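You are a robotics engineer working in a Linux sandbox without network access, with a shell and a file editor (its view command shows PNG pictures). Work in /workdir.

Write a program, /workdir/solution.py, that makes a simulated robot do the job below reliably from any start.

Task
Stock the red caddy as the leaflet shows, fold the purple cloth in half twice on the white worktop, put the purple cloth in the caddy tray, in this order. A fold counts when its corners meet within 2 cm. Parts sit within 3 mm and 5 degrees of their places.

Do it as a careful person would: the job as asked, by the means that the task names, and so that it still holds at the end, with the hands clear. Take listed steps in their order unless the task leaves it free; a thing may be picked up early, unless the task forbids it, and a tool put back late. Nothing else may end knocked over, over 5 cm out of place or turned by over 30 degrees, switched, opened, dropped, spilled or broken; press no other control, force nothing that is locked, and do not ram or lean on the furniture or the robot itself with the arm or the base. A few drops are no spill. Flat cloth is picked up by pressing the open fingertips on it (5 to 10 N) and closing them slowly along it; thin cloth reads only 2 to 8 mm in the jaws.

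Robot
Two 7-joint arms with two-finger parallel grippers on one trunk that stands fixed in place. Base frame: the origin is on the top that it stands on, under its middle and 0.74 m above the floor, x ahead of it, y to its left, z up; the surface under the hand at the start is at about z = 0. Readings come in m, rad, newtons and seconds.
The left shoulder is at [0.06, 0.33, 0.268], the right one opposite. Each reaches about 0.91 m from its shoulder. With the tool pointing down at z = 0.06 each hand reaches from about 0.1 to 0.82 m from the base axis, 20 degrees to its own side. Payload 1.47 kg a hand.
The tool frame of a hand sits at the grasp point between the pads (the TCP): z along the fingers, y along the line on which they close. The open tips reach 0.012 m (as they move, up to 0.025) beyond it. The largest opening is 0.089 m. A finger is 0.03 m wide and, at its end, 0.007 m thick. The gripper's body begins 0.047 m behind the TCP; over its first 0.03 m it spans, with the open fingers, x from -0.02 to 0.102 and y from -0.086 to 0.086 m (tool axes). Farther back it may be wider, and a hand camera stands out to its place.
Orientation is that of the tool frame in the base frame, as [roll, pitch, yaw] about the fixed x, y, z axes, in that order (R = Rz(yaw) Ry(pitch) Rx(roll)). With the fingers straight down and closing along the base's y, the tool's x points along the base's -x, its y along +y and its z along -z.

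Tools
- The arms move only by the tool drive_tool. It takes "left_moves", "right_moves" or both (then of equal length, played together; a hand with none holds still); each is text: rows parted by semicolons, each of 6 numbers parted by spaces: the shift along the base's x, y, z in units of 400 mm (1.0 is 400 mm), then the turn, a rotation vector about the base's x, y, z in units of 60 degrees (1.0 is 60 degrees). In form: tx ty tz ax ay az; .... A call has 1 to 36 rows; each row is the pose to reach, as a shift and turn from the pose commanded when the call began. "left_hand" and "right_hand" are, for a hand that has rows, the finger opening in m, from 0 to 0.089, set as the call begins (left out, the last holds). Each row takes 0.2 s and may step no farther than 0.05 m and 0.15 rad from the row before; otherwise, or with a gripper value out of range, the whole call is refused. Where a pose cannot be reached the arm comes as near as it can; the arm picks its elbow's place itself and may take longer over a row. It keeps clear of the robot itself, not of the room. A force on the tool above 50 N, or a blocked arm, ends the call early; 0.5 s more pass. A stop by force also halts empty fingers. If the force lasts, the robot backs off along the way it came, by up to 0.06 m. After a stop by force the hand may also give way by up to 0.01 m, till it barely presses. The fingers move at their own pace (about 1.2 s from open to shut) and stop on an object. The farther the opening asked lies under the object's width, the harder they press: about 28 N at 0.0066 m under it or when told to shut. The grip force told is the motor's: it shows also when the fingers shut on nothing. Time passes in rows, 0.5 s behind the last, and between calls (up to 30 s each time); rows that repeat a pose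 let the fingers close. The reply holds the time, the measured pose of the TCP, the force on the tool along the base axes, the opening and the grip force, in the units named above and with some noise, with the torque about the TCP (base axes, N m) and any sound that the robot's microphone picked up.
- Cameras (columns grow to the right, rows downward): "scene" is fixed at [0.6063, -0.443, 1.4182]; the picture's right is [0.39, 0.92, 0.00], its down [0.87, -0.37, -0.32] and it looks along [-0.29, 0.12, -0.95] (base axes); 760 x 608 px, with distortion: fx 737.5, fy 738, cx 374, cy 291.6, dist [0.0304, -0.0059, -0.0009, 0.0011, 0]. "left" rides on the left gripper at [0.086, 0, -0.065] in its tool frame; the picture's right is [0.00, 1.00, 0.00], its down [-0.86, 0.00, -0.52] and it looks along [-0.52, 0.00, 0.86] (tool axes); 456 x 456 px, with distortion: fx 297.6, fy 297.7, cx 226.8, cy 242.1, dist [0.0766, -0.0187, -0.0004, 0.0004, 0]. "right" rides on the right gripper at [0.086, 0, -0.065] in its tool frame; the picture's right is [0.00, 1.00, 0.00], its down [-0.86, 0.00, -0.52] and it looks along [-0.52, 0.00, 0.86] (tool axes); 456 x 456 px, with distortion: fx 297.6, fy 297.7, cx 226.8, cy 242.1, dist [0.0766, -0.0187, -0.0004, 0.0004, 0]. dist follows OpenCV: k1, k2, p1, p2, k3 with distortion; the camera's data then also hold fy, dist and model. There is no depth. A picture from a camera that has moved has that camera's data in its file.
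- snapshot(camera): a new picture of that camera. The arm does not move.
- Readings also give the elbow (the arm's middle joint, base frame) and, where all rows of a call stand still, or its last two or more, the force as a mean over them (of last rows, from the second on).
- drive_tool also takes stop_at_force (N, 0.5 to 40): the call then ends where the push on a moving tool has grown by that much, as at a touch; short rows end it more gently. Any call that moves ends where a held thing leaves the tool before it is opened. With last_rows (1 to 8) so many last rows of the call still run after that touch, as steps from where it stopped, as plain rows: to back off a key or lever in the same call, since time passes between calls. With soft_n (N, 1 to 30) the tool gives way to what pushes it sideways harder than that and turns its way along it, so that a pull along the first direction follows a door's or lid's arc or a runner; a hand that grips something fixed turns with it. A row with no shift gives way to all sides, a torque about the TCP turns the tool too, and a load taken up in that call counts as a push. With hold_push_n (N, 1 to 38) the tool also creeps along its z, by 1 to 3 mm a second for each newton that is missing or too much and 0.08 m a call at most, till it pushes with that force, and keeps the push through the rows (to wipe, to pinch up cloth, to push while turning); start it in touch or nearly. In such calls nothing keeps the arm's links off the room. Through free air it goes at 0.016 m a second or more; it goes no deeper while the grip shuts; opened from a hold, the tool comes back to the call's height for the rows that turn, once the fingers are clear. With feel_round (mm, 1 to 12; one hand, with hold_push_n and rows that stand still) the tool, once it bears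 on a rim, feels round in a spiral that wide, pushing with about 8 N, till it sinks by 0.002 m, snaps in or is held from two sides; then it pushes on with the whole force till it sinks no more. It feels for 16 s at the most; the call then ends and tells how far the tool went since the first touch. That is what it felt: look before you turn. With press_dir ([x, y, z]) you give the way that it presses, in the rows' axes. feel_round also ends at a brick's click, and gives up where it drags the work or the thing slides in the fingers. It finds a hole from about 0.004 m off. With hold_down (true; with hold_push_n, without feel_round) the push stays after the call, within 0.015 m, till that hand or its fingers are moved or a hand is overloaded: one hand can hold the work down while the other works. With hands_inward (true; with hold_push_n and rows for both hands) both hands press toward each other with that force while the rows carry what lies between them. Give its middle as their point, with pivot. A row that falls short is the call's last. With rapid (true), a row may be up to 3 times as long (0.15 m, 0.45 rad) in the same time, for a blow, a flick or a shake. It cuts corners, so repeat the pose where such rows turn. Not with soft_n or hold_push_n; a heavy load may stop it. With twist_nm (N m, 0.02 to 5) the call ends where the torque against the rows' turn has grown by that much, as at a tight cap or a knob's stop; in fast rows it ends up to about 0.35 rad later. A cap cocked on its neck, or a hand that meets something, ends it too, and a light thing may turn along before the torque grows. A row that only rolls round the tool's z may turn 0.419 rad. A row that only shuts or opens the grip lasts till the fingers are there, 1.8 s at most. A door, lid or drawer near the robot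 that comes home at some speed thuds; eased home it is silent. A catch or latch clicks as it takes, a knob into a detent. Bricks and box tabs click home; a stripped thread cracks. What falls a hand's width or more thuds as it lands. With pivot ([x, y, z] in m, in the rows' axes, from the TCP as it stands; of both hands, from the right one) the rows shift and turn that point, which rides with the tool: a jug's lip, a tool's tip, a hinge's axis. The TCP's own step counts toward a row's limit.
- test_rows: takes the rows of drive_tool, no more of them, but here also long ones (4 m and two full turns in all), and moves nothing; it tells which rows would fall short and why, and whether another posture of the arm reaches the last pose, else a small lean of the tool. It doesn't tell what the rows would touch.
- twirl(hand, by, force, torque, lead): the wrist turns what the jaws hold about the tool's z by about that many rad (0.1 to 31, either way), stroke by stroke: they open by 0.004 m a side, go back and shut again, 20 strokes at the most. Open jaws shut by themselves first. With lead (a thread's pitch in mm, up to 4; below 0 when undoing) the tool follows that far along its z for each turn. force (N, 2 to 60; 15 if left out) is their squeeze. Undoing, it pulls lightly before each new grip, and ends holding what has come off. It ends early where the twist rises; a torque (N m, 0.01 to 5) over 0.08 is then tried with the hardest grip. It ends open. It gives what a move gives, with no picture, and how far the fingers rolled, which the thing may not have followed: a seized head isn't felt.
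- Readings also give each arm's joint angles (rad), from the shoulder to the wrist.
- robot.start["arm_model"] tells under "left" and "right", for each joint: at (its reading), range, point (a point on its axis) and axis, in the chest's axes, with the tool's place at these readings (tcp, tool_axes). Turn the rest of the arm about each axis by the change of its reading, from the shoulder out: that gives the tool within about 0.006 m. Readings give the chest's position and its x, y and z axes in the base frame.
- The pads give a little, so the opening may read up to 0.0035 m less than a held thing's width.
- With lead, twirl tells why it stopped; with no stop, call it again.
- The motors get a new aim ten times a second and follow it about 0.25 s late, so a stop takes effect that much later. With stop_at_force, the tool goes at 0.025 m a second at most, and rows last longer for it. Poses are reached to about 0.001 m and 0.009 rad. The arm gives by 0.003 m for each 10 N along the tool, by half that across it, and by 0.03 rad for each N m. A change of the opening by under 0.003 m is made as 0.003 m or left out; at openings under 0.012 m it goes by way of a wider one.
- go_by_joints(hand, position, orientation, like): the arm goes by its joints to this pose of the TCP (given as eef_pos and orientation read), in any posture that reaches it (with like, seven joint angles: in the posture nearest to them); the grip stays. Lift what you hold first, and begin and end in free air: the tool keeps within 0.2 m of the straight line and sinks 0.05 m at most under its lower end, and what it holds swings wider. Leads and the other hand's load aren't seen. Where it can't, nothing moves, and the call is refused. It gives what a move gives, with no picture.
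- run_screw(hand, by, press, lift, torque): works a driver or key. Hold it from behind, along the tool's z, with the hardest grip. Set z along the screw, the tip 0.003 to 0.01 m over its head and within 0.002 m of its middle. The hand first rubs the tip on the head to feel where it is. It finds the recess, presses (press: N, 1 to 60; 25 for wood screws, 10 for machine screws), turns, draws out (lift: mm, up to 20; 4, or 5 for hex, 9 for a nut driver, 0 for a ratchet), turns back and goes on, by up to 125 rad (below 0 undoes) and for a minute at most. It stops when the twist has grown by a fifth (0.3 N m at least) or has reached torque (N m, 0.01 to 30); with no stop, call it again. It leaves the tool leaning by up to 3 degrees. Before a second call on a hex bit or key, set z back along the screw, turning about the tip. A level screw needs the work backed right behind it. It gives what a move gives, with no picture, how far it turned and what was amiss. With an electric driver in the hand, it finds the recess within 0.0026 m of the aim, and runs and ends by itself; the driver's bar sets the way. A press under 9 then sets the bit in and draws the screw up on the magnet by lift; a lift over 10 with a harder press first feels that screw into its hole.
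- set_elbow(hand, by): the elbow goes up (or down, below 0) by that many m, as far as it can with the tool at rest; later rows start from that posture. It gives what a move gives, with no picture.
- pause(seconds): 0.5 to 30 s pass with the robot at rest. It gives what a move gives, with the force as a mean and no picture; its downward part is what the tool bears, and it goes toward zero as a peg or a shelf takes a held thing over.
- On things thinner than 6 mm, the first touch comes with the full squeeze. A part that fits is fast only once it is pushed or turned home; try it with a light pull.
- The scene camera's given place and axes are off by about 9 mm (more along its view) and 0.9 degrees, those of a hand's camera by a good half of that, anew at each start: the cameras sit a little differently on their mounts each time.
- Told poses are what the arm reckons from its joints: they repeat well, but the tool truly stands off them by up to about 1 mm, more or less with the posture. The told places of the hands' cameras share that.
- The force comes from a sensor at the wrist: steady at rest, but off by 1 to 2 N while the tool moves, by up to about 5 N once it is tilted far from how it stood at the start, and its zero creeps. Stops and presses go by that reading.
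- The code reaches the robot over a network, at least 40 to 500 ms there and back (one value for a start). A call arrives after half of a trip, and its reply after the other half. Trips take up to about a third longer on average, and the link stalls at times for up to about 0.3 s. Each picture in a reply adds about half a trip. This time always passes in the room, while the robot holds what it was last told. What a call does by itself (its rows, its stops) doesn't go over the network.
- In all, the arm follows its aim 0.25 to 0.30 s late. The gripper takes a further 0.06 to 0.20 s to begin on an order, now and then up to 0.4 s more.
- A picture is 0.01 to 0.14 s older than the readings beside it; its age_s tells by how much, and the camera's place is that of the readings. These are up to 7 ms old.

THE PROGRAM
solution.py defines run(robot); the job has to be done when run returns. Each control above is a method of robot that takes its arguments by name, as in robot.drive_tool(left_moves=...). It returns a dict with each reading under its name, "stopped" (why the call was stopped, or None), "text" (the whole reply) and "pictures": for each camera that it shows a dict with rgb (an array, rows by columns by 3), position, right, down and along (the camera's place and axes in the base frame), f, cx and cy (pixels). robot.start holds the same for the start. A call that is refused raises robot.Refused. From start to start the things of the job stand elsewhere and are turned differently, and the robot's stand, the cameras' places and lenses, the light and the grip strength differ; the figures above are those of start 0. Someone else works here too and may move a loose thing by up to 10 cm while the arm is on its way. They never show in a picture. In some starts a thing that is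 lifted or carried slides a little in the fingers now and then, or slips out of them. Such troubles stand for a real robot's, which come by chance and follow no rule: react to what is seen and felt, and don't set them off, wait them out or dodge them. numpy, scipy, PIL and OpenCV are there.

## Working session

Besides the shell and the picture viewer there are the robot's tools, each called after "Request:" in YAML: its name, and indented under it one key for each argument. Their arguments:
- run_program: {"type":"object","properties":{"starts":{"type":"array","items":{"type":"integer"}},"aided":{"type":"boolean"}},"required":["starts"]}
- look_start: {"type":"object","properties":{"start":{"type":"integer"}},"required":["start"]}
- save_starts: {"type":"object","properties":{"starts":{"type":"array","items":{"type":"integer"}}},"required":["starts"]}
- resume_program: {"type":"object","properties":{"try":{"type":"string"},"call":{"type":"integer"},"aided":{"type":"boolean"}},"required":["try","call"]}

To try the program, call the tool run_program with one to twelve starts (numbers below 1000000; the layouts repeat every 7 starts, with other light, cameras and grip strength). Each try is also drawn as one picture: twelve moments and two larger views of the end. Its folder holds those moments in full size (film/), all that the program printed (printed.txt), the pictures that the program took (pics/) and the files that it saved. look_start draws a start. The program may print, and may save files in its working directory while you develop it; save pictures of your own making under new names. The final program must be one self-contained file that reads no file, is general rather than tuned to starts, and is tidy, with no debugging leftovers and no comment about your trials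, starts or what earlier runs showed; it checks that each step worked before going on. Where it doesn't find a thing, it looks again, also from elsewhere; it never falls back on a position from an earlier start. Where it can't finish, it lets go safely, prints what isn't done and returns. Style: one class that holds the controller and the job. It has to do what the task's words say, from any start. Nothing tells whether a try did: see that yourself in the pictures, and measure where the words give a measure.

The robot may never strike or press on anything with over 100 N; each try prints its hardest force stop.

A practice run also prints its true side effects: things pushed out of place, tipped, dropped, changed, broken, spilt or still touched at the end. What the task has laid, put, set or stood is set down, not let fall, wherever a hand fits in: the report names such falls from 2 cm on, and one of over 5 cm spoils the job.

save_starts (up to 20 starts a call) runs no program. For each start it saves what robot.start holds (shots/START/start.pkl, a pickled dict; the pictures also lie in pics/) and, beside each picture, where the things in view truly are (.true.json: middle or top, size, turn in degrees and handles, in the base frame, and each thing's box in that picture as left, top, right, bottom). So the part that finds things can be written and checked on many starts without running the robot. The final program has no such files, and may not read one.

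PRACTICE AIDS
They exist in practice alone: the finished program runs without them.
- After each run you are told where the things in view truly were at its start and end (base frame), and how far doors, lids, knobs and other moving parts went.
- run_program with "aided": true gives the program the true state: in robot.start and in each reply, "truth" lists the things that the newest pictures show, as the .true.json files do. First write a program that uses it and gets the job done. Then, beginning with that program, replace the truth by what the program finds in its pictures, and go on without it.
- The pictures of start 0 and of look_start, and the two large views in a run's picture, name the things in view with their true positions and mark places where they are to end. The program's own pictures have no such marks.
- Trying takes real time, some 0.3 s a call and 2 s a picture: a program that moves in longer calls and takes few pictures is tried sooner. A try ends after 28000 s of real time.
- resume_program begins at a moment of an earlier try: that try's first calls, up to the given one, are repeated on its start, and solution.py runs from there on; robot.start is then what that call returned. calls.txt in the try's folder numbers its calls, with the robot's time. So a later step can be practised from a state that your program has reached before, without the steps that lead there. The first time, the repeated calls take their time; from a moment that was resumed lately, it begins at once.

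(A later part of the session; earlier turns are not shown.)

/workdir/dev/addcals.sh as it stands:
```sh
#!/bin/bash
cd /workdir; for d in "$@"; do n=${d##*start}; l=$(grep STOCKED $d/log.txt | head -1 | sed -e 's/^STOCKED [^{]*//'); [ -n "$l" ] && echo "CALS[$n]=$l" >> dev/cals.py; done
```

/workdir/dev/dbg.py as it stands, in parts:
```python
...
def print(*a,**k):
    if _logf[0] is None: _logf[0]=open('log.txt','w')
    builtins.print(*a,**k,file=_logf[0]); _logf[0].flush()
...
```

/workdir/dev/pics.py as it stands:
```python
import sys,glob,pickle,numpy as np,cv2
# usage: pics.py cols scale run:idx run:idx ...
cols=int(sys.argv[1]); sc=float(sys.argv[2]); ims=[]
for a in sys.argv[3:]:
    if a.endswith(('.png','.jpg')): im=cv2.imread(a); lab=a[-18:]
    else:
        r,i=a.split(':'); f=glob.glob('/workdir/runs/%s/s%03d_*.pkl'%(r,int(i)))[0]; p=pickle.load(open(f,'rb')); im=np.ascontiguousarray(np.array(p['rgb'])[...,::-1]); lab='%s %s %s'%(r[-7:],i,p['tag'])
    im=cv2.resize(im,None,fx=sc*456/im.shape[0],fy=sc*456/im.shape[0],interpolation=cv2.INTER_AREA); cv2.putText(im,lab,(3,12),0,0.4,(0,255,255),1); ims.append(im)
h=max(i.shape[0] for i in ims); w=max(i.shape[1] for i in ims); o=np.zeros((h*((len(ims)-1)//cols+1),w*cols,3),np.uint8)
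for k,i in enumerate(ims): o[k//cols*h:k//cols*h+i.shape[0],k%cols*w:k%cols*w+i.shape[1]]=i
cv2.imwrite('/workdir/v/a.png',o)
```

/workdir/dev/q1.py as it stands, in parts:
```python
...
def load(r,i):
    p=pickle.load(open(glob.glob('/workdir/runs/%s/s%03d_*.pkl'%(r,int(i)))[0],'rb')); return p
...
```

Request:
run_program:
  starts: [75,76,77,78,79,80,81,82,83,84,85]
  aided: true

```text
start 75: the program ran to its end; ended at 852 s after 455 calls; force stops 0; side effects: wiping cloth is still touched; picture: runs/073_start75/film.png
truly, at the start (base frame, m): cleaner can middle [0.207, -0.451, 0.067], turned 92.0 degrees; dye can middle [0.094, -0.624, 0.067], turned 150.0 degrees; developer can middle [0.216, -0.559, 0.067], turned 143.0 degrees; pocket lamp middle [0.243, -0.643, 0.052], turned 64.0 degrees; marking crayon middle [0.339, -0.518, 0.043], turned 58.0 degrees; purple cloth middle [0.227, -0.266, 0.019], its own corners [[0.198, -0.319, 0.001], [0.143, -0.22, 0.001], [0.334, -0.242, 0.001], [0.223, -0.389, 0.002]], 28% lying open; caddy tray top [0.254, 0.095, 0.004], turned 90.0 degrees; clipboard middle [-0.148, -0.73, 0.009], turned 94.0 degrees; red caddy middle [0.217, 0.095, 0.021], turned 90.0 degrees
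truly, at the end (base frame, m): cleaner can middle [0.108, -0.003, 0.071], turned 150.0 degrees; dye can middle [0.108, 0.058, 0.071], turned -42.0 degrees; developer can middle [0.107, 0.156, 0.071], turned -78.0 degrees; pocket lamp middle [0.107, 0.108, 0.056], turned -152.0 degrees; marking crayon middle [0.108, 0.204, 0.047], turned 15.0 degrees; purple cloth middle [0.294, -0.167, 0.236], its own corners [[0.3, -0.22, 0.359], [0.235, -0.195, 0.088], [0.317, -0.245, 0.27], [0.317, -0.176, 0.159]], 11% lying open; white worktop top [0.044, -0.24, 0.0], turned 90.0 degrees; caddy tray top [0.255, 0.095, 0.004], turned 90.0 degrees

start 76: the program ran to its end; ended at 938 s after 480 calls; force stops 0; side effects: wiping cloth is still touched; picture: runs/073_start76/film.png
truly, at the start (base frame, m): cleaner can middle [0.228, -0.463, 0.067], turned 131.0 degrees; dye can middle [0.075, -0.676, 0.067], turned 136.0 degrees; developer can middle [0.033, -0.518, 0.067], turned 167.0 degrees; pocket lamp middle [0.115, -0.518, 0.052], turned 96.0 degrees; marking crayon middle [0.355, -0.521, 0.043], turned 116.0 degrees; purple cloth middle [0.227, -0.266, 0.019], its own corners [[0.198, -0.319, 0.001], [0.143, -0.22, 0.001], [0.334, -0.242, 0.001], [0.223, -0.389, 0.002]], 28% lying open; caddy tray top [0.254, 0.095, 0.004], turned 90.0 degrees; red caddy middle [0.217, 0.095, 0.021], turned 90.0 degrees; clipboard middle [-0.148, -0.73, 0.009], turned 94.0 degrees
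truly, at the end (base frame, m): cleaner can middle [0.107, -0.003, 0.071], turned -173.0 degrees; dye can middle [0.109, 0.057, 0.071], turned -52.0 degrees; developer can middle [0.108, 0.156, 0.071], turned -33.0 degrees; pocket lamp middle [0.108, 0.106, 0.056], turned -107.0 degrees; purple cloth middle [0.346, -0.253, 0.014], its own corners [[0.412, -0.271, 0.001], [0.361, -0.111, 0.046], [0.418, -0.314, -0.017], [0.273, -0.44, 0.001]], 42% lying open; white worktop top [0.044, -0.24, 0.0], turned 90.0 degrees; caddy tray top [0.254, 0.095, 0.004], turned 90.0 degrees; red caddy middle [0.217, 0.095, 0.021], turned 90.0 degrees

start 77: the program ran to its end; ended at 828 s after 406 calls; force stops 0; side effects: wiping cloth is still touched; picture: runs/073_start77/film.png
truly, at the start (base frame, m): cleaner can middle [0.195, -0.527, 0.067], turned 83.0 degrees; dye can middle [0.066, -0.681, 0.067], turned 103.0 degrees; developer can middle [0.158, -0.412, 0.067], turned 142.0 degrees; pocket lamp middle [0.324, -0.622, 0.052], turned 75.0 degrees; marking crayon middle [0.267, -0.491, 0.043], turned 96.0 degrees; purple cloth middle [0.227, -0.266, 0.019], its own corners [[0.198, -0.319, 0.001], [0.143, -0.22, 0.001], [0.334, -0.243, 0.001], [0.223, -0.389, 0.002]], 28% lying open; white worktop top [0.044, -0.24, 0.0], turned 90.0 degrees; caddy tray top [0.255, 0.095, 0.004], turned 90.0 degrees; clipboard middle [-0.148, -0.73, 0.009], turned 94.0 degrees; red caddy middle [0.217, 0.095, 0.021], turned 90.0 degrees
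truly, at the end (base frame, m): cleaner can middle [0.108, -0.003, 0.071], turned 156.0 degrees; dye can middle [0.109, 0.057, 0.071], turned -85.0 degrees; developer can middle [0.107, 0.156, 0.071], turned -118.0 degrees; pocket lamp middle [0.108, 0.107, 0.056], turned -154.0 degrees; marking crayon middle [0.107, 0.204, 0.047], turned 56.0 degrees; purple cloth middle [0.29, -0.528, 0.017], its own corners [[0.253, -0.489, 0.016], [0.299, -0.55, 0.028], [0.291, -0.416, 0.013], [0.356, -0.55, 0.001]], 18% lying open; white worktop top [0.044, -0.24, 0.0], turned 90.0 degrees; caddy tray top [0.255, 0.095, 0.004], turned 90.0 degrees

start 78: the program ran to its end; ended at 1109 s after 593 calls; force stops 0; side effects: wiping cloth is still touched; picture: runs/073_start78/film.png
truly, at the start (base frame, m): cleaner can middle [0.162, -0.429, 0.067], turned 122.0 degrees; dye can middle [0.072, -0.643, 0.067], turned 143.0 degrees; developer can middle [-0.009, -0.491, 0.067], turned 146.0 degrees; pocket lamp middle [0.207, -0.605, 0.052], turned 119.0 degrees; marking crayon middle [0.259, -0.405, 0.043], turned 79.0 degrees; purple cloth middle [0.227, -0.266, 0.019], its own corners [[0.198, -0.319, 0.001], [0.143, -0.22, 0.001], [0.334, -0.243, 0.001], [0.223, -0.389, 0.002]], 28% lying open; white worktop top [0.044, -0.24, 0.0], turned 90.0 degrees; caddy tray top [0.255, 0.095, 0.004], turned 90.0 degrees; clipboard middle [-0.148, -0.73, 0.009], turned 94.0 degrees; red caddy middle [0.217, 0.095, 0.021], turned 90.0 degrees
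truly, at the end (base frame, m): cleaner can middle [0.107, -0.003, 0.071], turned 177.0 degrees; dye can middle [0.108, 0.058, 0.071], turned -45.0 degrees; developer can middle [0.107, 0.157, 0.071], turned -76.0 degrees; pocket lamp middle [0.107, 0.107, 0.056], turned -135.0 degrees; marking crayon middle [0.108, 0.204, 0.047], turned -28.0 degrees; purple cloth middle [0.276, -0.228, 0.004], its own corners [[0.224, -0.361, 0.001], [0.172, -0.137, 0.001], [0.433, -0.126, -0.004], [0.405, -0.389, 0.001]], 71% lying open; caddy tray top [0.255, 0.095, 0.004], turned 90.0 degrees; red caddy middle [0.217, 0.095, 0.021], turned 90.0 degrees; leaflet middle [-0.177, -0.116, 0.133], turned 93.0 degrees

start 79: the program ran to its end; ended at 941 s after 450 calls; force stops 0; side effects: wiping cloth is still touched; picture: runs/073_start79/film.png
truly, at the start (base frame, m): cleaner can middle [0.177, -0.435, 0.067], turned 121.0 degrees; dye can middle [0.082, -0.662, 0.067], turned 121.0 degrees; developer can middle [0.086, -0.477, 0.067], turned 155.0 degrees; pocket lamp middle [0.163, -0.543, 0.052], turned 89.0 degrees; marking crayon middle [0.228, -0.609, 0.043], turned 125.0 degrees; purple cloth middle [0.227, -0.266, 0.019], its own corners [[0.198, -0.319, 0.001], [0.143, -0.22, 0.001], [0.334, -0.242, 0.001], [0.223, -0.389, 0.002]], 28% lying open; white worktop top [0.044, -0.24, 0.0], turned 90.0 degrees; caddy tray top [0.254, 0.095, 0.004], turned 90.0 degrees; clipboard middle [-0.148, -0.73, 0.009], turned 94.0 degrees; red caddy middle [0.217, 0.095, 0.021], turned 90.0 degrees
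truly, at the end (base frame, m): cleaner can middle [0.108, -0.003, 0.071], turned 160.0 degrees; dye can middle [0.108, 0.058, 0.071], turned -69.0 degrees; developer can middle [0.107, 0.157, 0.071], turned -70.0 degrees; pocket lamp middle [0.109, 0.108, 0.056], turned -123.0 degrees; marking crayon middle [0.108, 0.204, 0.047], turned 108.0 degrees; purple cloth middle [0.29, -0.39, 0.015], its own corners [[0.318, -0.553, 0.004], [0.357, -0.375, 0.01], [0.284, -0.242, 0.008], [0.29, -0.302, 0.017]], 31% lying open; caddy tray top [0.255, 0.095, 0.004], turned 90.0 degrees

start 80: the program ran to its end; ended at 795 s after 417 calls; force stops 0; side effects: wiping cloth is still touched; picture: runs/073_start80/film.png
truly, at the start (base frame, m): cleaner can middle [0.204, -0.557, 0.067], turned 148.0 degrees; dye can middle [0.108, -0.674, 0.067], turned 88.0 degrees; developer can middle [0.174, -0.39, 0.067], turned 120.0 degrees; pocket lamp middle [0.205, -0.682, 0.052], turned 96.0 degrees; marking crayon middle [0.367, -0.449, 0.043], turned 64.0 degrees; purple cloth middle [0.227, -0.266, 0.019], its own corners [[0.198, -0.319, 0.001], [0.143, -0.22, 0.001], [0.334, -0.242, 0.001], [0.223, -0.389, 0.002]], 28% lying open; white worktop top [0.044, -0.24, 0.0], turned 90.0 degrees; caddy tray top [0.254, 0.095, 0.004], turned 90.0 degrees; clipboard middle [-0.148, -0.73, 0.009], turned 94.0 degrees; red caddy middle [0.217, 0.095, 0.021], turned 90.0 degrees
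truly, at the end (base frame, m): cleaner can middle [0.108, -0.003, 0.071], turned -136.0 degrees; dye can middle [0.109, 0.058, 0.071], turned -106.0 degrees; developer can middle [0.108, 0.156, 0.071], turned -153.0 degrees; pocket lamp middle [0.108, 0.108, 0.056], turned -113.0 degrees; marking crayon middle [0.108, 0.204, 0.047], turned -1.0 degrees; purple cloth middle [0.298, -0.396, 0.008], its own corners [[0.418, -0.365, 0.0], [0.325, -0.582, 0.009], [0.371, -0.4, 0.004], [0.299, -0.246, 0.01]], 50% lying open; white worktop top [0.044, -0.24, 0.0], turned 90.0 degrees; caddy tray top [0.255, 0.095, 0.004], turned 90.0 degrees

start 81: the program ran to its end; ended at 866 s after 432 calls; force stops 0; side effects: wiping cloth is still touched; picture: runs/073_start81/film.png
truly, at the start (base frame, m): cleaner can middle [0.342, -0.459, 0.067], turned 99.0 degrees; dye can middle [0.081, -0.7, 0.067], turned 114.0 degrees; developer can middle [0.011, -0.541, 0.067], turned 148.0 degrees; pocket lamp middle [0.145, -0.571, 0.052], turned 84.0 degrees; marking crayon middle [0.195, -0.607, 0.043], turned 69.0 degrees; purple cloth middle [0.227, -0.266, 0.019], its own corners [[0.198, -0.319, 0.001], [0.143, -0.22, 0.001], [0.334, -0.242, 0.001], [0.223, -0.389, 0.002]], 28% lying open; white worktop top [0.044, -0.24, 0.0], turned 90.0 degrees; caddy tray top [0.254, 0.095, 0.004], turned 90.0 degrees; clipboard middle [-0.148, -0.73, 0.009], turned 94.0 degrees; red caddy middle [0.217, 0.095, 0.021], turned 90.0 degrees
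truly, at the end (base frame, m): cleaner can middle [0.108, -0.003, 0.071], turned 142.0 degrees; dye can middle [0.108, 0.059, 0.071], turned -75.0 degrees; developer can middle [0.108, 0.156, 0.071], turned -25.0 degrees; pocket lamp middle [0.108, 0.108, 0.056], turned -167.0 degrees; marking crayon middle [0.108, 0.204, 0.047], turned 53.0 degrees; purple cloth middle [0.34, -0.394, 0.012], its own corners [[0.344, -0.312, 0.011], [0.34, -0.566, 0.02], [0.23, -0.321, 0.001], [0.347, -0.259, 0.002]], 38% lying open; white worktop top [0.044, -0.24, 0.0], turned 90.0 degrees; caddy tray top [0.255, 0.095, 0.004], turned 90.0 degrees

start 82: the program ran to its end; ended at 906 s after 507 calls; force stops 0; side effects: wiping cloth is still touched; picture: runs/073_start82/film.png
truly, at the start (base frame, m): cleaner can middle [0.207, -0.451, 0.067], turned 92.0 degrees; dye can middle [0.094, -0.624, 0.067], turned 150.0 degrees; developer can middle [0.216, -0.559, 0.067], turned 142.0 degrees; pocket lamp middle [0.242, -0.643, 0.052], turned 64.0 degrees; marking crayon middle [0.339, -0.518, 0.043], turned 58.0 degrees; purple cloth middle [0.227, -0.266, 0.019], its own corners [[0.198, -0.319, 0.001], [0.143, -0.22, 0.001], [0.334, -0.243, 0.001], [0.223, -0.389, 0.002]], 28% lying open; white worktop top [0.044, -0.24, 0.0], turned 90.0 degrees; caddy tray top [0.255, 0.095, 0.004], turned 90.0 degrees; red caddy middle [0.217, 0.095, 0.021], turned 90.0 degrees; clipboard middle [-0.148, -0.73, 0.009], turned 94.0 degrees
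truly, at the end (base frame, m): cleaner can middle [0.109, -0.004, 0.071], turned 142.0 degrees; developer can middle [0.108, 0.157, 0.071], turned -90.0 degrees; marking crayon middle [0.109, 0.204, 0.047], turned 14.0 degrees; purple cloth middle [0.321, -0.32, 0.009], its own corners [[0.327, -0.513, 0.015], [0.321, -0.317, 0.002], [0.339, -0.121, 0.064], [0.211, -0.315, 0.005]], 51% lying open; white worktop top [0.044, -0.24, 0.0], turned 90.0 degrees; caddy tray top [0.255, 0.095, 0.004], turned 90.0 degrees; red caddy middle [0.217, 0.095, 0.021], turned 90.0 degrees

start 83: the program ran to its end; ended at 538 s after 292 calls; force stops 0; side effects: none; picture: runs/073_start83/film.png
truly, at the start (base frame, m): cleaner can middle [0.228, -0.463, 0.067], turned 131.0 degrees; dye can middle [0.075, -0.676, 0.067], turned 136.0 degrees; developer can middle [0.033, -0.518, 0.067], turned 167.0 degrees; pocket lamp middle [0.115, -0.518, 0.052], turned 96.0 degrees; marking crayon middle [0.355, -0.521, 0.043], turned 116.0 degrees; purple cloth middle [0.227, -0.266, 0.019], its own corners [[0.198, -0.319, 0.001], [0.143, -0.22, 0.001], [0.334, -0.243, 0.001], [0.223, -0.389, 0.002]], 28% lying open; white worktop top [0.044, -0.24, 0.0], turned 90.0 degrees; clipboard middle [-0.148, -0.73, 0.009], turned 94.0 degrees; red caddy middle [0.217, 0.095, 0.021], turned 90.0 degrees
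truly, at the end (base frame, m): cleaner can middle [0.107, -0.003, 0.071], turned -173.0 degrees; dye can middle [0.109, 0.057, 0.071], turned -8.0 degrees; developer can middle [0.109, 0.156, 0.071], turned -30.0 degrees; pocket lamp middle [0.108, 0.108, 0.056], turned -107.0 degrees; marking crayon middle [0.108, 0.204, 0.047], turned 68.0 degrees; purple cloth middle [0.259, 0.11, 0.007], its own corners [[0.339, 0.034, 0.011], [0.333, 0.036, 0.005], [0.338, 0.042, 0.005], [0.337, 0.036, 0.013]], 26% lying open; white worktop top [0.044, -0.24, 0.0], turned 90.0 degrees; caddy tray top [0.255, 0.095, 0.004], turned 90.0 degrees; red caddy middle [0.217, 0.095, 0.021], turned 90.0 degrees

start 84: the program ran to its end; ended at 525 s after 258 calls; force stops 0; side effects: none; picture: runs/073_start84/film.png
truly, at the start (base frame, m): cleaner can middle [0.195, -0.527, 0.067], turned 83.0 degrees; dye can middle [0.066, -0.681, 0.067], turned 103.0 degrees; developer can middle [0.158, -0.412, 0.067], turned 142.0 degrees; pocket lamp middle [0.324, -0.622, 0.052], turned 75.0 degrees; marking crayon middle [0.267, -0.491, 0.043], turned 96.0 degrees; purple cloth middle [0.227, -0.266, 0.019], its own corners [[0.198, -0.319, 0.001], [0.143, -0.22, 0.001], [0.334, -0.243, 0.001], [0.223, -0.389, 0.002]], 28% lying open; white worktop top [0.044, -0.24, 0.0], turned 90.0 degrees; caddy tray top [0.255, 0.095, 0.004], turned 90.0 degrees; red caddy middle [0.217, 0.095, 0.021], turned 90.0 degrees; clipboard middle [-0.148, -0.73, 0.009], turned 94.0 degrees
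truly, at the end (base frame, m): cleaner can middle [0.108, -0.003, 0.071], turned 156.0 degrees; dye can middle [0.109, 0.058, 0.071], turned -84.0 degrees; developer can middle [0.108, 0.157, 0.071], turned -118.0 degrees; pocket lamp middle [0.107, 0.107, 0.056], turned -154.0 degrees; marking crayon middle [0.108, 0.204, 0.047], turned 55.0 degrees; purple cloth middle [0.256, 0.102, 0.007], its own corners [[0.333, 0.024, 0.012], [0.327, 0.025, 0.005], [0.333, 0.032, 0.005], [0.333, 0.027, 0.014]], 27% lying open; white worktop top [0.044, -0.24, 0.0], turned 90.0 degrees; caddy tray top [0.255, 0.095, 0.004], turned 90.0 degrees; red caddy middle [0.217, 0.095, 0.021], turned 90.0 degrees

start 85: the program ran to its end; ended at 1049 s after 506 calls; force stops 0; side effects: wiping cloth is still touched; picture: runs/073_start85/film.png
truly, at the start (base frame, m): cleaner can middle [0.162, -0.429, 0.067], turned 122.0 degrees; dye can middle [0.072, -0.643, 0.067], turned 143.0 degrees; developer can middle [-0.009, -0.491, 0.067], turned 146.0 degrees; pocket lamp middle [0.207, -0.605, 0.052], turned 119.0 degrees; marking crayon middle [0.259, -0.405, 0.043], turned 79.0 degrees; purple cloth middle [0.227, -0.266, 0.019], its own corners [[0.198, -0.319, 0.001], [0.143, -0.22, 0.001], [0.334, -0.243, 0.001], [0.223, -0.389, 0.002]], 28% lying open; white worktop top [0.044, -0.24, 0.0], turned 90.0 degrees; caddy tray top [0.255, 0.095, 0.004], turned 90.0 degrees; clipboard middle [-0.148, -0.73, 0.009], turned 94.0 degrees; red caddy middle [0.217, 0.095, 0.021], turned 90.0 degrees
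truly, at the end (base frame, m): developer can middle [0.108, 0.156, 0.071], turned 141.0 degrees; pocket lamp middle [0.108, 0.108, 0.056], turned -95.0 degrees; marking crayon middle [0.107, 0.205, 0.047], turned -7.0 degrees; purple cloth middle [0.286, -0.247, 0.097], its own corners [[0.355, -0.184, 0.001], [0.274, -0.355, 0.03], [0.37, -0.166, 0.064], [0.307, -0.181, 0.259]], 17% lying open; white worktop top [0.044, -0.24, 0.0], turned 90.0 degrees; red caddy middle [0.217, 0.095, 0.021], turned 90.0 degrees
```

```bash
cd /workdir; cat > dev/sum.py <<'EOF'
import sys,re
for d in sys.argv[1:]:
    out=[]
    for l in open(d+'/log.txt'):
        l=l.strip()
        if l.startswith('KIND'): out.append(l[5:])
        elif l.startswith('STOCKED'): out.append('STOCKED'+l.split()[1][:3])
        elif l.startswith('Trying again'): out.append('!'+re.sub(r'stopped in row \d+ \(right hand\): the held thing left.*','slip',l[14:]).replace('the cloth ','')[:34])
        elif 'SHORT' in l: out.append('SHORT')
        elif 'REFUSED' in l: out.append('REFUSED')
        elif re.search(r'\] stretch',l) and '->' in l: out.append('span'+l.split()[-1][2:5])
        elif re.search(r'\] lay_out',l) and '->' in l: out.append('out'+l.split()[-1][0])
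        elif re.search(r'\] (lay_alone|take_flank|fold_first|fold_second|stow) ',l) and '->' in l: out.append(re.search(r'\] (\w+)',l).group(1).replace('lay_alone','trail').replace('take_','').replace('fold_',''))
        elif l.startswith('pinch left') and 'right' in l: out.append('w'+'/'.join(re.findall(r' w ([\d.]+)',l)))
        elif 'gaps' in l and out and out[-1] in('first','second','stow'):
            g=re.search(r'gaps \[(.*)\]',l).group(1).split(); out[-1]+='(%s)'%(g[1] if out[-1]=='first' else g[2])
        elif l.startswith(('Done','Giving','GAVE','real','DONE')): out.append(l[:9] if l[0]!='r' else l)
    print(d[-7:],' '.join(out))
EOF
python3 dev/sum.py runs/073_*; dev/addcals.sh runs/073_*
```

```text
start75 ('lay_out', 2, 'left') STOCKED219 span275 !INJECTED trail flank span295 span289 outF !does not hang by one side trail flank span349 span253 outT trail trail trail trail flank span283 span174 outF !does not hang by one side GAVE UP d real 1901
start76 ('stretch', 3, 'right') STOCKED242 !INJECTED trail trail trail trail trail trail trail trail trail trail trail trail flank span283 span224 outF !does not hang by one side trail GAVE UP d real 1904
start77 ('fold_first', 2, 'left') STOCKED238 span282 outT !INJECTED trail trail flank span319 span248 outF !does not hang by one side trail flank span311 span265 outF !does not hang by one side trail GAVE UP d real 1922
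start78 ('fold_first', 1, 'right') !the lamp is not where it was !the lamp is not where it was !the hand has no room at the crayon !the hand has no room at the crayon SHORT SHORT SHORT !the right hand could not get to it SHORT SHORT STOCKED545 span280 outT !INJECTED trail trail trail trail flank span376 span289 outT flank span235 GAVE UP d real 1901
start79 ('narrow', 1, 'left') SHORT SHORT SHORT !the right hand could not get to it SHORT SHORT STOCKED256 span275 outT first(7) w3.2/4.9 second(90) trail trail trail trail trail flank span307 span254 outF !does not hang by one side trail trail GAVE UP d real 1908
start80 ('fold_second', 2, 'left') STOCKED222 span289 outT first(6) w6.0/3.6 !INJECTED trail trail trail trail trail trail flank span295 span239 outF !does not hang by one side GAVE UP d real 1900
start81 ('fold_second', 2, 'right') !the lamp is not where it was !the lamp is not where it was STOCKED332 span268 outT first(9) w4.3/3.6 !INJECTED trail trail trail trail trail trail trail GAVE UP d real 1916
start82 ('stow', 1, 'right') STOCKED226 span278 outT first(8) w3.9/4.4 second(15) !INJECTED trail !is not where it was !is not where it was !is not where it was !is not where it was !is not where it was trail trail flank span313 span223 outF !does not hang by one side trail GAVE UP d real 1903
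start83 None !slip STOCKED283 span289 outT first(7) w3.2/3.6 second(16) stow(10) Done: the real 1099
start84 None STOCKED246 span295 outT first(5) w4.9/4.1 second(13) stow(11) Done: the real 1060
start85 None !the developer can did not get over !slip !slip STOCKED564 span270 outT first(6) w4.4/3.6 second(23) trail trail trail trail trail GAVE UP d real 1908
```

```bash
cd /workdir && for n in 78 79 85; do echo == $n; sed '/STOCKED/q' runs/073_start$n/log.txt | grep -v -e STOCKED -e KIND | sed -e 's/F \[[^]]*\] //' -e "s/right hand out of reach, approached as far as the arm can://" | cut -c1-170 | head -16; done
```

```text
== 78
Trying again: the lamp is not where it was
Trying again: the lamp is not where it was
Trying again: the hand has no room at the crayon's socket
Trying again: the hand has no room at the crayon's socket
  [526.4]  drive_tool right [0.1073 0.2058 0.146 ] w 0.0355 q [-0.73 -0.58  2.05  1.86  0.58  1.07  2.45] SHORT 
      [' row 3 (row 3: the arm would meet the other arm; short by 0.009 m and 0.0 rad)']
  [527.4]  drive_tool right [0.1076 0.2057 0.146 ] w 0.0355 q [-0.73 -0.58  2.05  1.86  0.58  1.07  2.45] SHORT 
      [' row 1 (row 1: the arm would meet the other arm; short by 0.033 m and 0.0 rad)']
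  [529.0]  drive_tool right [0.1077 0.2057 0.1459] w 0.0887 q [-0.73 -0.58  2.05  1.86  0.58  1.07  2.45] SHORT 
      [' row 1 (row 1: the arm would meet the other arm; short by 0.019 m and 0.0 rad)']
Trying again: the right hand could not get to its place
  [533.3]  drive_tool right [0.1076 0.2057 0.1459] w 0.0541 q [-0.73 -0.58  2.05  1.86  0.58  1.07  2.45] SHORT 
      [' row 1 (row 1: the arm would meet the other arm; short by 0.02 m and 0.0 rad)']
  [534.3]  drive_tool right [0.1077 0.2057 0.1459] w 0.0541 q [-0.73 -0.58  2.05  1.86  0.58  1.07  2.45] SHORT 
      [' row 1 (row 1: the arm would meet the other arm; short by 0.037 m and 0.0 rad)']
== 79
  [238.1]  drive_tool right [0.1069 0.2059 0.1458] w 0.0356 q [-0.72 -0.59  2.03  1.86  0.61  1.08  2.43] SHORT 
      [' row 3 (row 3: the arm would meet the other arm; short by 0.009 m and 0.0 rad)']
  [239.1]  drive_tool right [0.1069 0.2059 0.1458] w 0.0356 q [-0.72 -0.59  2.03  1.86  0.61  1.08  2.43] SHORT 
      [' row 1 (row 1: the arm would meet the other arm; short by 0.033 m and 0.0 rad)']
  [240.6]  drive_tool right [0.1068 0.2059 0.1457] w 0.0884 q [-0.72 -0.59  2.03  1.86  0.61  1.08  2.43] SHORT 
      [' row 1 (row 1: the arm would meet the other arm; short by 0.019 m and 0.0 rad)']
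Trying again: the right hand could not get to its place
  [244.9]  drive_tool right [0.1068 0.2059 0.1457] w 0.0544 q [-0.72 -0.59  2.03  1.86  0.61  1.08  2.43] SHORT 
      [' row 1 (row 1: the arm would meet the other arm; short by 0.02 m and 0.0 rad)']
  [245.9]  drive_tool right [0.1068 0.2059 0.1457] w 0.0544 q [-0.72 -0.59  2.03  1.86  0.61  1.08  2.43] SHORT 
      [' row 1 (row 1: the arm would meet the other arm; short by 0.037 m and 0.0 rad)']
== 85
Trying again: the developer can did not get over its socket
  [358.5]  drive_tool right [ 0.3568 -0.4544  0.0657] w 0.0 q [-2.02 -0.44  1.92  2.44 -0.1   0.99  2.33]  stopped in row 5 (right hand): the held thing left the tool; th
Trying again: stopped in row 5 (right hand): the held thing left the tool; the commanded pose is now the measured one
  [449.1]  drive_tool right [0.2264 0.0986 0.1014] w 0.016 q [ 0.58  0.19  0.63  2.25 -0.16  0.74  0.56]  stopped in row 5 (right hand): the held thing left the tool; the
Trying again: stopped in row 5 (right hand): the held thing left the tool; the commanded pose is now the measured one
```

```bash
cd /workdir && for n in 79 80 81 82 83 84 85; do echo == $n; awk '/fold_first/{f=1} f' runs/073_start$n/log.txt | grep -e view -e "tow w" -e "pinch left.*right" | sed -e 's/yaw [-0-9]* //g' | awk 'NR<=3 || NR==6' | cut -c1-150; done
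```

```text
== 79
[439 s37] view [[393,-394,1],[396,-83,6],[397,-79,10],[395,-388,3]] sides [313 157 314 158] stray 3 gaps [  6   7 315]
     pinch left [ 385 -236    2] w 3.2 right [ 254 -230    2] w 4.9
     tow w 2.3 4.9 y [-257 -200 -227 -247] x [350 332 391 393] z [ 1  5 23 24] max 79
[502 s41] view [[323,-296,1],[303,-285,2],[373,-308,11],[388,-314,3]] sides [171 155 157 188] stray 14 gaps [18 23 90]
== 80
[385 s36] view [[393,-394,1],[398,-84,6],[399,-80,9],[396,-389,2]] sides [314 158 315 158] stray 3 gaps [  5   6 314]
     pinch left [ 388 -239    5] w 6.0 right [ 256 -231    2] w 3.6
     tow w 4.5 3.6 y [-244 -231 -229 -244] x [397 392 395 401] z [19 24 24 28] max 17
[542 s45] view [[230,-614,6],[260,-548,16],[374,-442,14],[224,-590,9]] sides [215 156 146 159] stray 19 gaps [ 25  56 224]
== 81
[508 s60] view [[392,-397,1],[392,-82,6],[393,-77,7],[395,-389,3]] sides [310 159 318 155] stray 5 gaps [  5   9 320]
     pinch left [ 384 -237    3] w 4.3 right [ 254 -231    2] w 3.6
     tow w 4.1 3.6 y [-243 -231 -231 -244] x [399 393 397 398] z [19 22 24 26] max 14
[670 s68] view [[365,-442,12],[380,-298,1],[264,-322,14],[345,-454,7]] sides [138 181 366 181] stray 22 gaps [ 24 119 160]
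== 82
[395 s36] view [[393,-396,2],[395,-84,6],[393,-79,12],[395,-391,2]] sides [315 157 315 157] stray 4 gaps [  5   8 317]
     pinch left [ 386 -238    4] w 3.9 right [ 255 -232    2] w 4.4
     tow w 3.9 4.4 y [-243 -231 -227 -243] x [394 390 390 395] z [16 21 22 20] max 18
[453 s40] view [[389,-321,7],[382,-317,1],[387,-307,1],[391,-315,8]] sides [161 156 165 161] stray 4 gaps [ 6 10 15]
== 83
[456 s48] view [[392,-395,1],[398,-84,5],[401,-79,8],[393,-391,2]] sides [313 159 313 156] stray 3 gaps [  4   7 316]
     pinch left [ 387 -237    3] w 3.2 right [ 256 -230    2] w 3.6
     tow w 3.2 3.6 y [-236 -226 -226 -237] x [397 391 394 396] z [19 24 24 26] max 13
[511 s52] view [[386,-322,5],[381,-316,1],[386,-307,1],[382,-319,7]] sides [155 161 164 155] stray 4 gaps [ 5  7 16]
== 84
[432 s36] view [[394,-393,1],[398,-82,6],[400,-78,8],[395,-388,2]] sides [314 157 314 157] stray 2 gaps [  5   5 315]
     pinch left [ 390 -237    3] w 4.9 right [ 258 -231    2] w 4.1
     tow w 4.9 4.1 y [-239 -228 -227 -240] x [398 392 393 397] z [17 21 21 21] max 14
[496 s40] view [[388,-320,7],[380,-317,1],[385,-309,1],[388,-315,8]] sides [160 156 164 159] stray 4 gaps [ 5  9 13]
== 85
[749 s86] view [[393,-395,1],[397,-83,5],[399,-77,6],[394,-390,3]] sides [312 156 317 159] stray 3 gaps [  5   6 318]
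     pinch left [ 386 -238    3] w 4.4 right [ 255 -230    2] w 3.6
     tow w 4.4 3.6 y [-241 -231 -230 -237] x [398 391 396 407] z [18 22 24 33] max 20
[816 s90] view [[391,-319,7],[381,-317,1],[385,-308,1],[399,-303,3]] sides [160 156 168 170] stray 10 gaps [10 12 23]
```

```bash
cd /workdir && cat > dev/q2.py <<'EOF'
import sys,glob,pickle,numpy as np
from scipy.spatial.transform import Rotation as R
for d in sys.argv[1:]:
    rows=[]
    for f in sorted(glob.glob(d+'/s*_right.pkl')):
        p=pickle.load(open(f,'rb')); s=p['state']; e=np.array(s['right_eef_pos'])
        if abs(e[1]-0.205)<0.02 and abs(e[0]-0.173)<0.02 and s['right_width']<0.03:
            a=R.from_euler('xyz',s['right_orientation']).as_matrix(); y=np.degrees(np.arctan2(a[1,0],a[0,0]))
            rows.append('%s yaw %.0f tilt %s q %s'%(f[-14:-10],y,np.round(np.degrees(a[:2,2]),1),np.round(s['right_joint angles'],1)))
    print(d[-7:],rows[-1:] )
EOF
python3 dev/q2.py runs/073_* runs/070_start6[189] runs/070_start74
```

```text
start75 ['s027 yaw -78 tilt [-0.1  0. ] q [-0.8 -0.7  1.9  1.8  0.8  1.2  2.2]']
start76 ['s029 yaw -78 tilt [-0.1  0.3] q [-0.8 -0.8  1.9  1.8  0.8  1.2  2.2]']
start77 ['s027 yaw -78 tilt [0.1 0.2] q [-0.8 -0.8  1.9  1.8  0.8  1.2  2.2]']
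start78 ['s084 yaw -78 tilt [0.1 0. ] q [-0.8 -0.7  1.9  1.8  0.8  1.2  2.2]']
start79 ['s027 yaw -78 tilt [0.  0.2] q [-0.8 -0.7  1.9  1.8  0.8  1.2  2.2]']
start80 ['s027 yaw -78 tilt [-0.2  0.2] q [-0.8 -0.7  1.9  1.8  0.8  1.2  2.2]']
start81 ['s051 yaw -78 tilt [-0.   0.1] q [-0.8 -0.7  1.9  1.8  0.8  1.2  2.2]']
start82 ['s027 yaw -78 tilt [0.2 0.2] q [-0.8 -0.7  1.9  1.8  0.8  1.2  2.2]']
start83 ['s039 yaw -78 tilt [-0.1  0.3] q [-0.8 -0.8  1.9  1.8  0.8  1.2  2.2]']
start84 ['s027 yaw -78 tilt [ 0.1 -0.1] q [-0.8 -0.8  1.9  1.8  0.8  1.2  2.2]']
start85 ['s077 yaw -108 tilt [-0.2  0.2] q [ 0.3  0.9  1.4  1.8 -0.9  1.3 -2.4]']
start61 ['s027 yaw -78 tilt [-0.1 -0.1] q [-0.8 -0.7  1.9  1.8  0.8  1.2  2.2]']
start68 ['s040 yaw -108 tilt [-0.1  0.1] q [ 0.7  0.4  0.8  1.8 -0.4  1.  -2.8]']
start69 ['s027 yaw -78 tilt [-0.1  0.1] q [-0.8 -0.7  2.   1.8  0.7  1.1  2.3]']
start74 ['s077 yaw -108 tilt [ 0.8 -0.3] q [ 1.1  0.4  0.3  1.8 -0.1  1.  -2.9]']
```

```bash
cd /workdir && python3 dev/pics.py 4 0.7 073_start85:87 073_start85:88 073_start85:89 073_start85:90 073_start84:37 073_start84:38 073_start84:39 073_start84:40 070_start70:82 070_start70:83 070_start70:84 070_start70:85
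```

```text
(no output)
```

View /workdir/v/a.png

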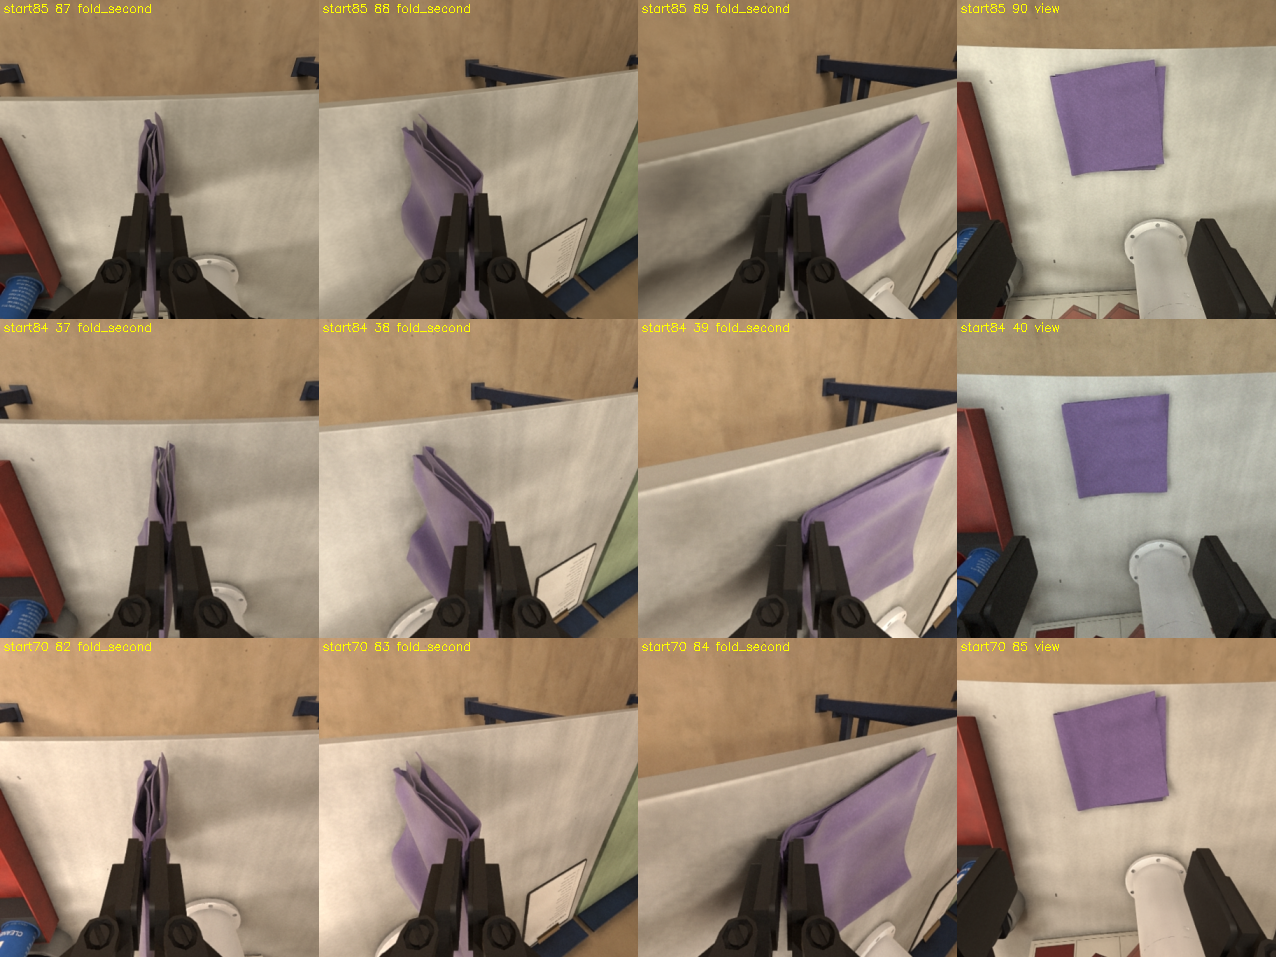

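```bash
cd /workdir && for n in 76 81; do echo == $n; awk '/INJECTED/{f=1} f' runs/073_start$n/log.txt | grep -e view -e "tip right" -e "pinch" | sed -e 's/sides.*//' -e 's/  */ /g' | paste -sd' ' | sed -e 's/ \(\[[0-9]* s\)/\n\1/g' | cut -c1-215 | head -8; done
```

```text
== 76
[330 s35] view [[258,-138,1],[357,-174,1],[316,-325,6],[292,-209,12]]   tip right [ 0.275 -0.111] @101 [40 30 24] corner 0 at 32 mm  pinch right [ 281 -137 4] yaw 99 w 3.5
[367 s38] view [[363,-531,11],[357,-358,1],[254,-401,1],[304,-543,1]]   tip right [ 0.355 -0.359] @80 [44 39 34] corner 1 at 2 mm  pinch right [ 353 -376 2] yaw 66 w 2.3
[404 s41] view [[334,-308,19],[332,-592,8],[378,-316,5],[249,-287,1]]   tip right [ 0.28 -0.268] @63 [38 35 34] corner 3 at 36 mm  pinch right [ 274 -284 3] yaw 64 w 2.3
[443 s44] view [[275,-366,1],[356,-264,13],[368,-407,5],[335,-530,24]]   tip right [ 0.347 -0.263] @122 [38 38 35] corner 1 at 9 mm  pinch right [ 363 -278 2] yaw 75 w 3.5
[482 s47] view [[388,-322,1],[326,-565,17],[316,-447,2],[283,-266,1]]   tip right [ 0.31 -0.241] @74 [39 37 35] corner 3 at 37 mm  pinch right [ 306 -258 3] yaw 76 w 4.1
[521 s50] view [[307,-321,30],[322,-292,1],[343,-388,3],[309,-573,4]]   tip right [ 0.33 -0.292] @13 [40 36 32] corner 1 at 8 mm  pinch right [ 315 -295 4] yaw 6 w 4.1
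[560 s53] view [[319,-394,4],[334,-543,1],[381,-321,1],[236,-317,1]]   tip right [ 0.277 -0.268] @85 [38 30 26] corner 3 at 64 mm  pinch right [ 279 -287 3] yaw 89 w 4.3
[609 s56] view [[338,-378,35],[319,-276,1],[344,-304,6],[347,-555,13]]   tip right [ 0.309 -0.275] @149 [34 33 35] corner 1 at 10 mm  pinch right [ 327 -284 2] yaw -31 w 2.9
== 81
[587 s62] view [[347,-257,6],[343,-254,1],[350,-227,1],[334,-288,1]]   tip right [ 0.303 -0.202] @83 [34 36 40] corner 2 at 53 mm  pinch right [ 312 -228 9] yaw 89 w 6.9
[626 s65] view [[288,-465,1],[290,-454,1],[368,-578,1],[275,-469,1]]   tip right [ 0.325 -0.448] @51 [35 29 29] corner 1 at 36 mm  pinch right [ 313 -464 4] yaw 52 w 4.3
[670 s68] view [[365,-442,12],[380,-298,1],[264,-322,14],[345,-454,7]]   tip right [ 0.373 -0.287] @107 [38 34 33] corner 1 at 13 mm  pinch right [ 381 -307 1] yaw 83 w 2.4
[710 s71] view [[343,-306,2],[334,-570,26],[317,-298,10],[337,-267,1]]   tip right [ 0.313 -0.244] @107 [34 32 29] corner 3 at 33 mm  pinch right [ 323 -264 2] yaw 99 w 4.8
[752 s74] view [[294,-339,1],[356,-356,1],[290,-378,26],[315,-559,11]]   tip right [ 0.394 -0.333] @53 [34 29 27] corner 1 at 44 mm  pinch right [ 383 -349 3] yaw 47 w 4.1
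[795 s77] view [[260,-295,10],[357,-519,6],[398,-446,3],[348,-322,1]]   tip right [ 0.323 -0.306] @101 [45 43 39] corner 3 at 30 mm  pinch right [ 333 -326 4] yaw 84 w 2.4
[833 s80] view [[371,-435,2],[314,-270,19],[365,-326,15],[345,-565,12]]   tip right [ 0.314 -0.258] @107 [40 34 35] corner 1 at 12 mm  pinch right [ 323 -278 2] yaw 89 w 3.2
```

```bash
cd /workdir && python3 dev/pics.py 4 0.7 $(grep view runs/073_start76/log.txt | sed -n '3,10p' | sed -e 's/^\[[0-9]* s\([0-9]*\)\].*/073_start76:\1/') $(awk '/INJECTED/{f=1} f' runs/073_start81/log.txt | grep view | sed -n '2,5p' | sed -e 's/^\[[0-9]* s\([0-9]*\)\].*/073_start81:\1/')
```

```text
(no output)
```

View /workdir/v/a.png

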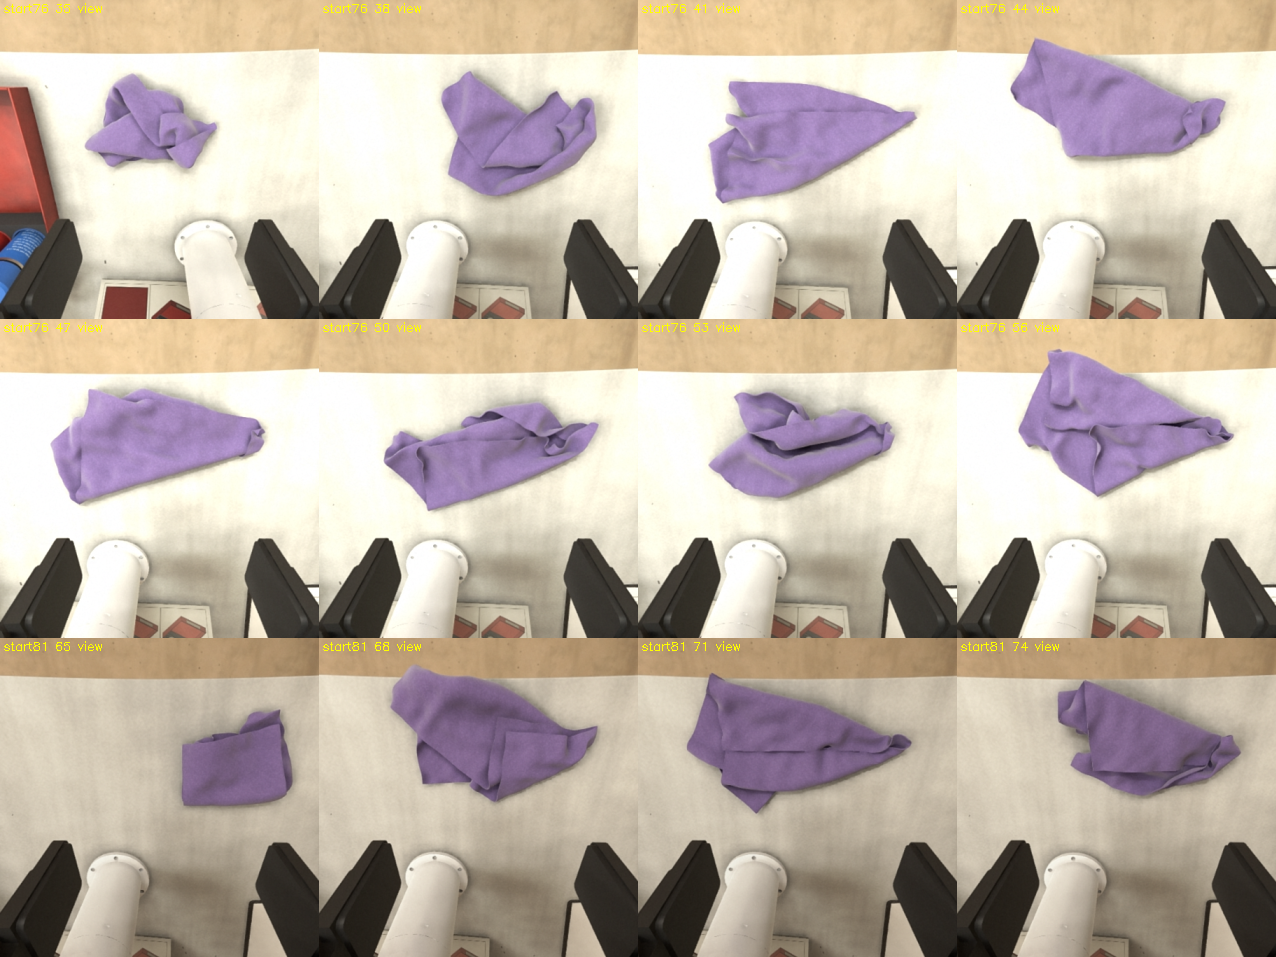

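```bash
cd /workdir && for n in 75 78; do echo == $n; awk '/INJECTED/{f=1} f' runs/073_start$n/log.txt | grep -v -e "-> None" | sed -e 's/  */ /g' -e 's/gaps.*//' > /tmp/l$n; k=$(grep -n "lay_out -> True" /tmp/l$n | head -1 | cut -d: -f1); sed -n "$((k-11)),$((k+6))p" /tmp/l$n | cut -c1-130; done; awk '/INJECTED/{f=1} f' runs/073_start75/log.txt | grep -v -e "-> None" | sed -e 's/  */ /g' -e 's/gaps.*//' | sed -n '2,13p' | cut -c1-130
```

```text
== 75
Trying again: the cloth does not hang by one side
[460 s42] view [[331,-592,17],[334,-312,2],[305,-190,1],[261,-336,1]] sides [502 174 171 242] stray 24 
 tip left [ 0.306 -0.193] @78 [34 30 28] corner 2 at 3 mm
 pinch left [ 302 -214 1] yaw 79 w 2.4
[483 s44] view [[304,-486,18],[328,-197,11],[372,-113,63],[240,-245,1]] sides [184 160 125 321] stray 18 
 pinch right [ 292 -411 2] yaw -161 w 3.7
[528 s44] stretch -> 0.3490
[546 s45] view [[235,-509,3],[348,-307,10],[169,-111,18],[381,-326,8]] sides [188 230 329 260] stray 19 
 tip right [ 0.379 -0.325] @6 [38 32 28] corner 3 at 2 mm
 pinch right [ 360 -325 2] yaw 1 w 2.7
[569 s46] stretch -> 0.2530
[582 s48] lay_out -> True
[590 s49] view [[299,-354,3],[225,-97,25],[421,-64,-102],[403,-369,-84]] sides [306 184 307 169] stray 15 
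 tip left [ 0.218 -0.089] @-173 [36 30 28] corner 1 at 11 mm
 tip right [ 0.218 -0.089] @-173 [36 30 28] corner 1 at 11 mm
 pinch right [248 -94 3] yaw 5 w 3.1
[631 s52] view [[350,-349,3],[323,-547,4],[405,-382,9],[429,-343,-138]] sides [297 113 193 175] stray 25 
 no tip left
== 78
 pinch right [ 314 -292 1] yaw 62 w 3.2
[881 s103] view [[346,-576,3],[345,-452,3],[325,-203,1],[383,-413,7]] sides [349 74 359 133] stray 31 
 tip left [ 0.325 -0.21 ] @124 [14 13 15] corner 2 at 7 mm
 pinch left [ 321 -201 0] yaw 97 w 1.5
[909 s105] view [[345,-489,3],[344,-371,3],[342,-121,50],[382,-345,8]] sides [285 66 331 142] stray 34 
 pinch right [ 278 -435 4] yaw -161 w 2.0
[958 s105] stretch -> 0.3768
[978 s106] view [[229,-573,1],[322,-397,4],[169,-142,5],[407,-343,1]] sides [387 319 184 135] stray 15 
 tip right [ 0.406 -0.343] @9 [34 30 27] corner 3 at 1 mm
 pinch right [ 386 -346 1] yaw 12 w 2.7
[1012 s107] stretch -> 0.2890
[1027 s109] lay_out -> True
[1036 s110] view [[248,-414,1],[199,-125,1],[414,-90,-75],[411,-393,-89]] sides [315 228 306 177] stray 11 
 tip left [ 0.186 -0.13 ] @169 [35 34 33] corner 1 at 14 mm
 pinch left [ 214 -133 2] yaw -58 w 3.2
[1070 s112] view [[274,-353,1],[344,-119,44],[380,-71,-165],[409,-374,-170]] sides [181 82 173 149] stray 14 
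 pinch right [ 340 -356 1] yaw -102 w 2.7
[1095 s112] stretch -> 0.2358
Trying again: INJECTED
[321 s34] view [[400,-328,1],[270,-273,1],[432,-315,-20],[311,-593,4]] sides [162 237 329 243] stray 15 
 tip left [ 0.24 -0.232] @126 [33 28 26] corner 1 at 51 mm
 pinch left [ 250 -249 3] yaw -62 w 2.0
[346 s36] view [[430,-262,-14],[320,-151,1],[425,-253,-55],[247,-457,5]] sides [321 155 94 275] stray 19 
 pinch right [ 298 -401 2] yaw -50 w 3.7
[377 s36] stretch -> 0.2950
[394 s37] view [[358,-373,1],[219,-163,1],[319,-251,7],[221,-408,3]] sides [306 104 251 254] stray 32 
 tip right [ 0.358 -0.371] @-24 [33 28 26] corner 0 at 2 mm
 pinch right [ 341 -363 1] yaw -27 w 2.4
[422 s38] stretch -> 0.2890
[429 s40] lay_out -> False
```

```bash
cd /workdir && python3 dev/pics.py 5 0.56 073_start78:106 073_start78:107 073_start78:108 073_start78:109 073_start78:110 073_start75:45 073_start75:46 073_start75:47 073_start75:48 073_start75:49 073_start84:31 073_start84:32 073_start84:33 073_start84:34 073_start84:35; grep view runs/073_start8[0-5]/log.txt | grep -e ",-[0-9][0-9]*\]\]" | cut -c14-130 | head -6
```

```text
t80/log.txt:[306 s35] view [[189,-413,1],[193,-106,1],[420,-99,-86],[410,-407,-90]] sides [311 224 309 224] stray 6 g
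t81/log.txt:[416 s59] view [[190,-405,1],[178,-97,1],[412,-77,-72],[411,-377,-90]] sides [313 239 309 225] stray 6 ga
t82/log.txt:[311 s35] view [[188,-406,1],[178,-98,1],[417,-81,-69],[418,-386,-87]] sides [312 240 310 228] stray 6 ga
t83/log.txt:[371 s47] view [[187,-416,1],[186,-108,1],[418,-97,-77],[415,-404,-86]] sides [311 234 308 229] stray 6 g
t84/log.txt:[338 s35] view [[189,-422,1],[179,-113,1],[420,-95,-73],[416,-400,-89]] sides [312 239 309 227] stray 6 g
t85/log.txt:[652 s85] view [[188,-397,1],[184,-88,1],[410,-74,-73],[420,-379,-86]] sides [313 234 307 229] stray 6 ga
```

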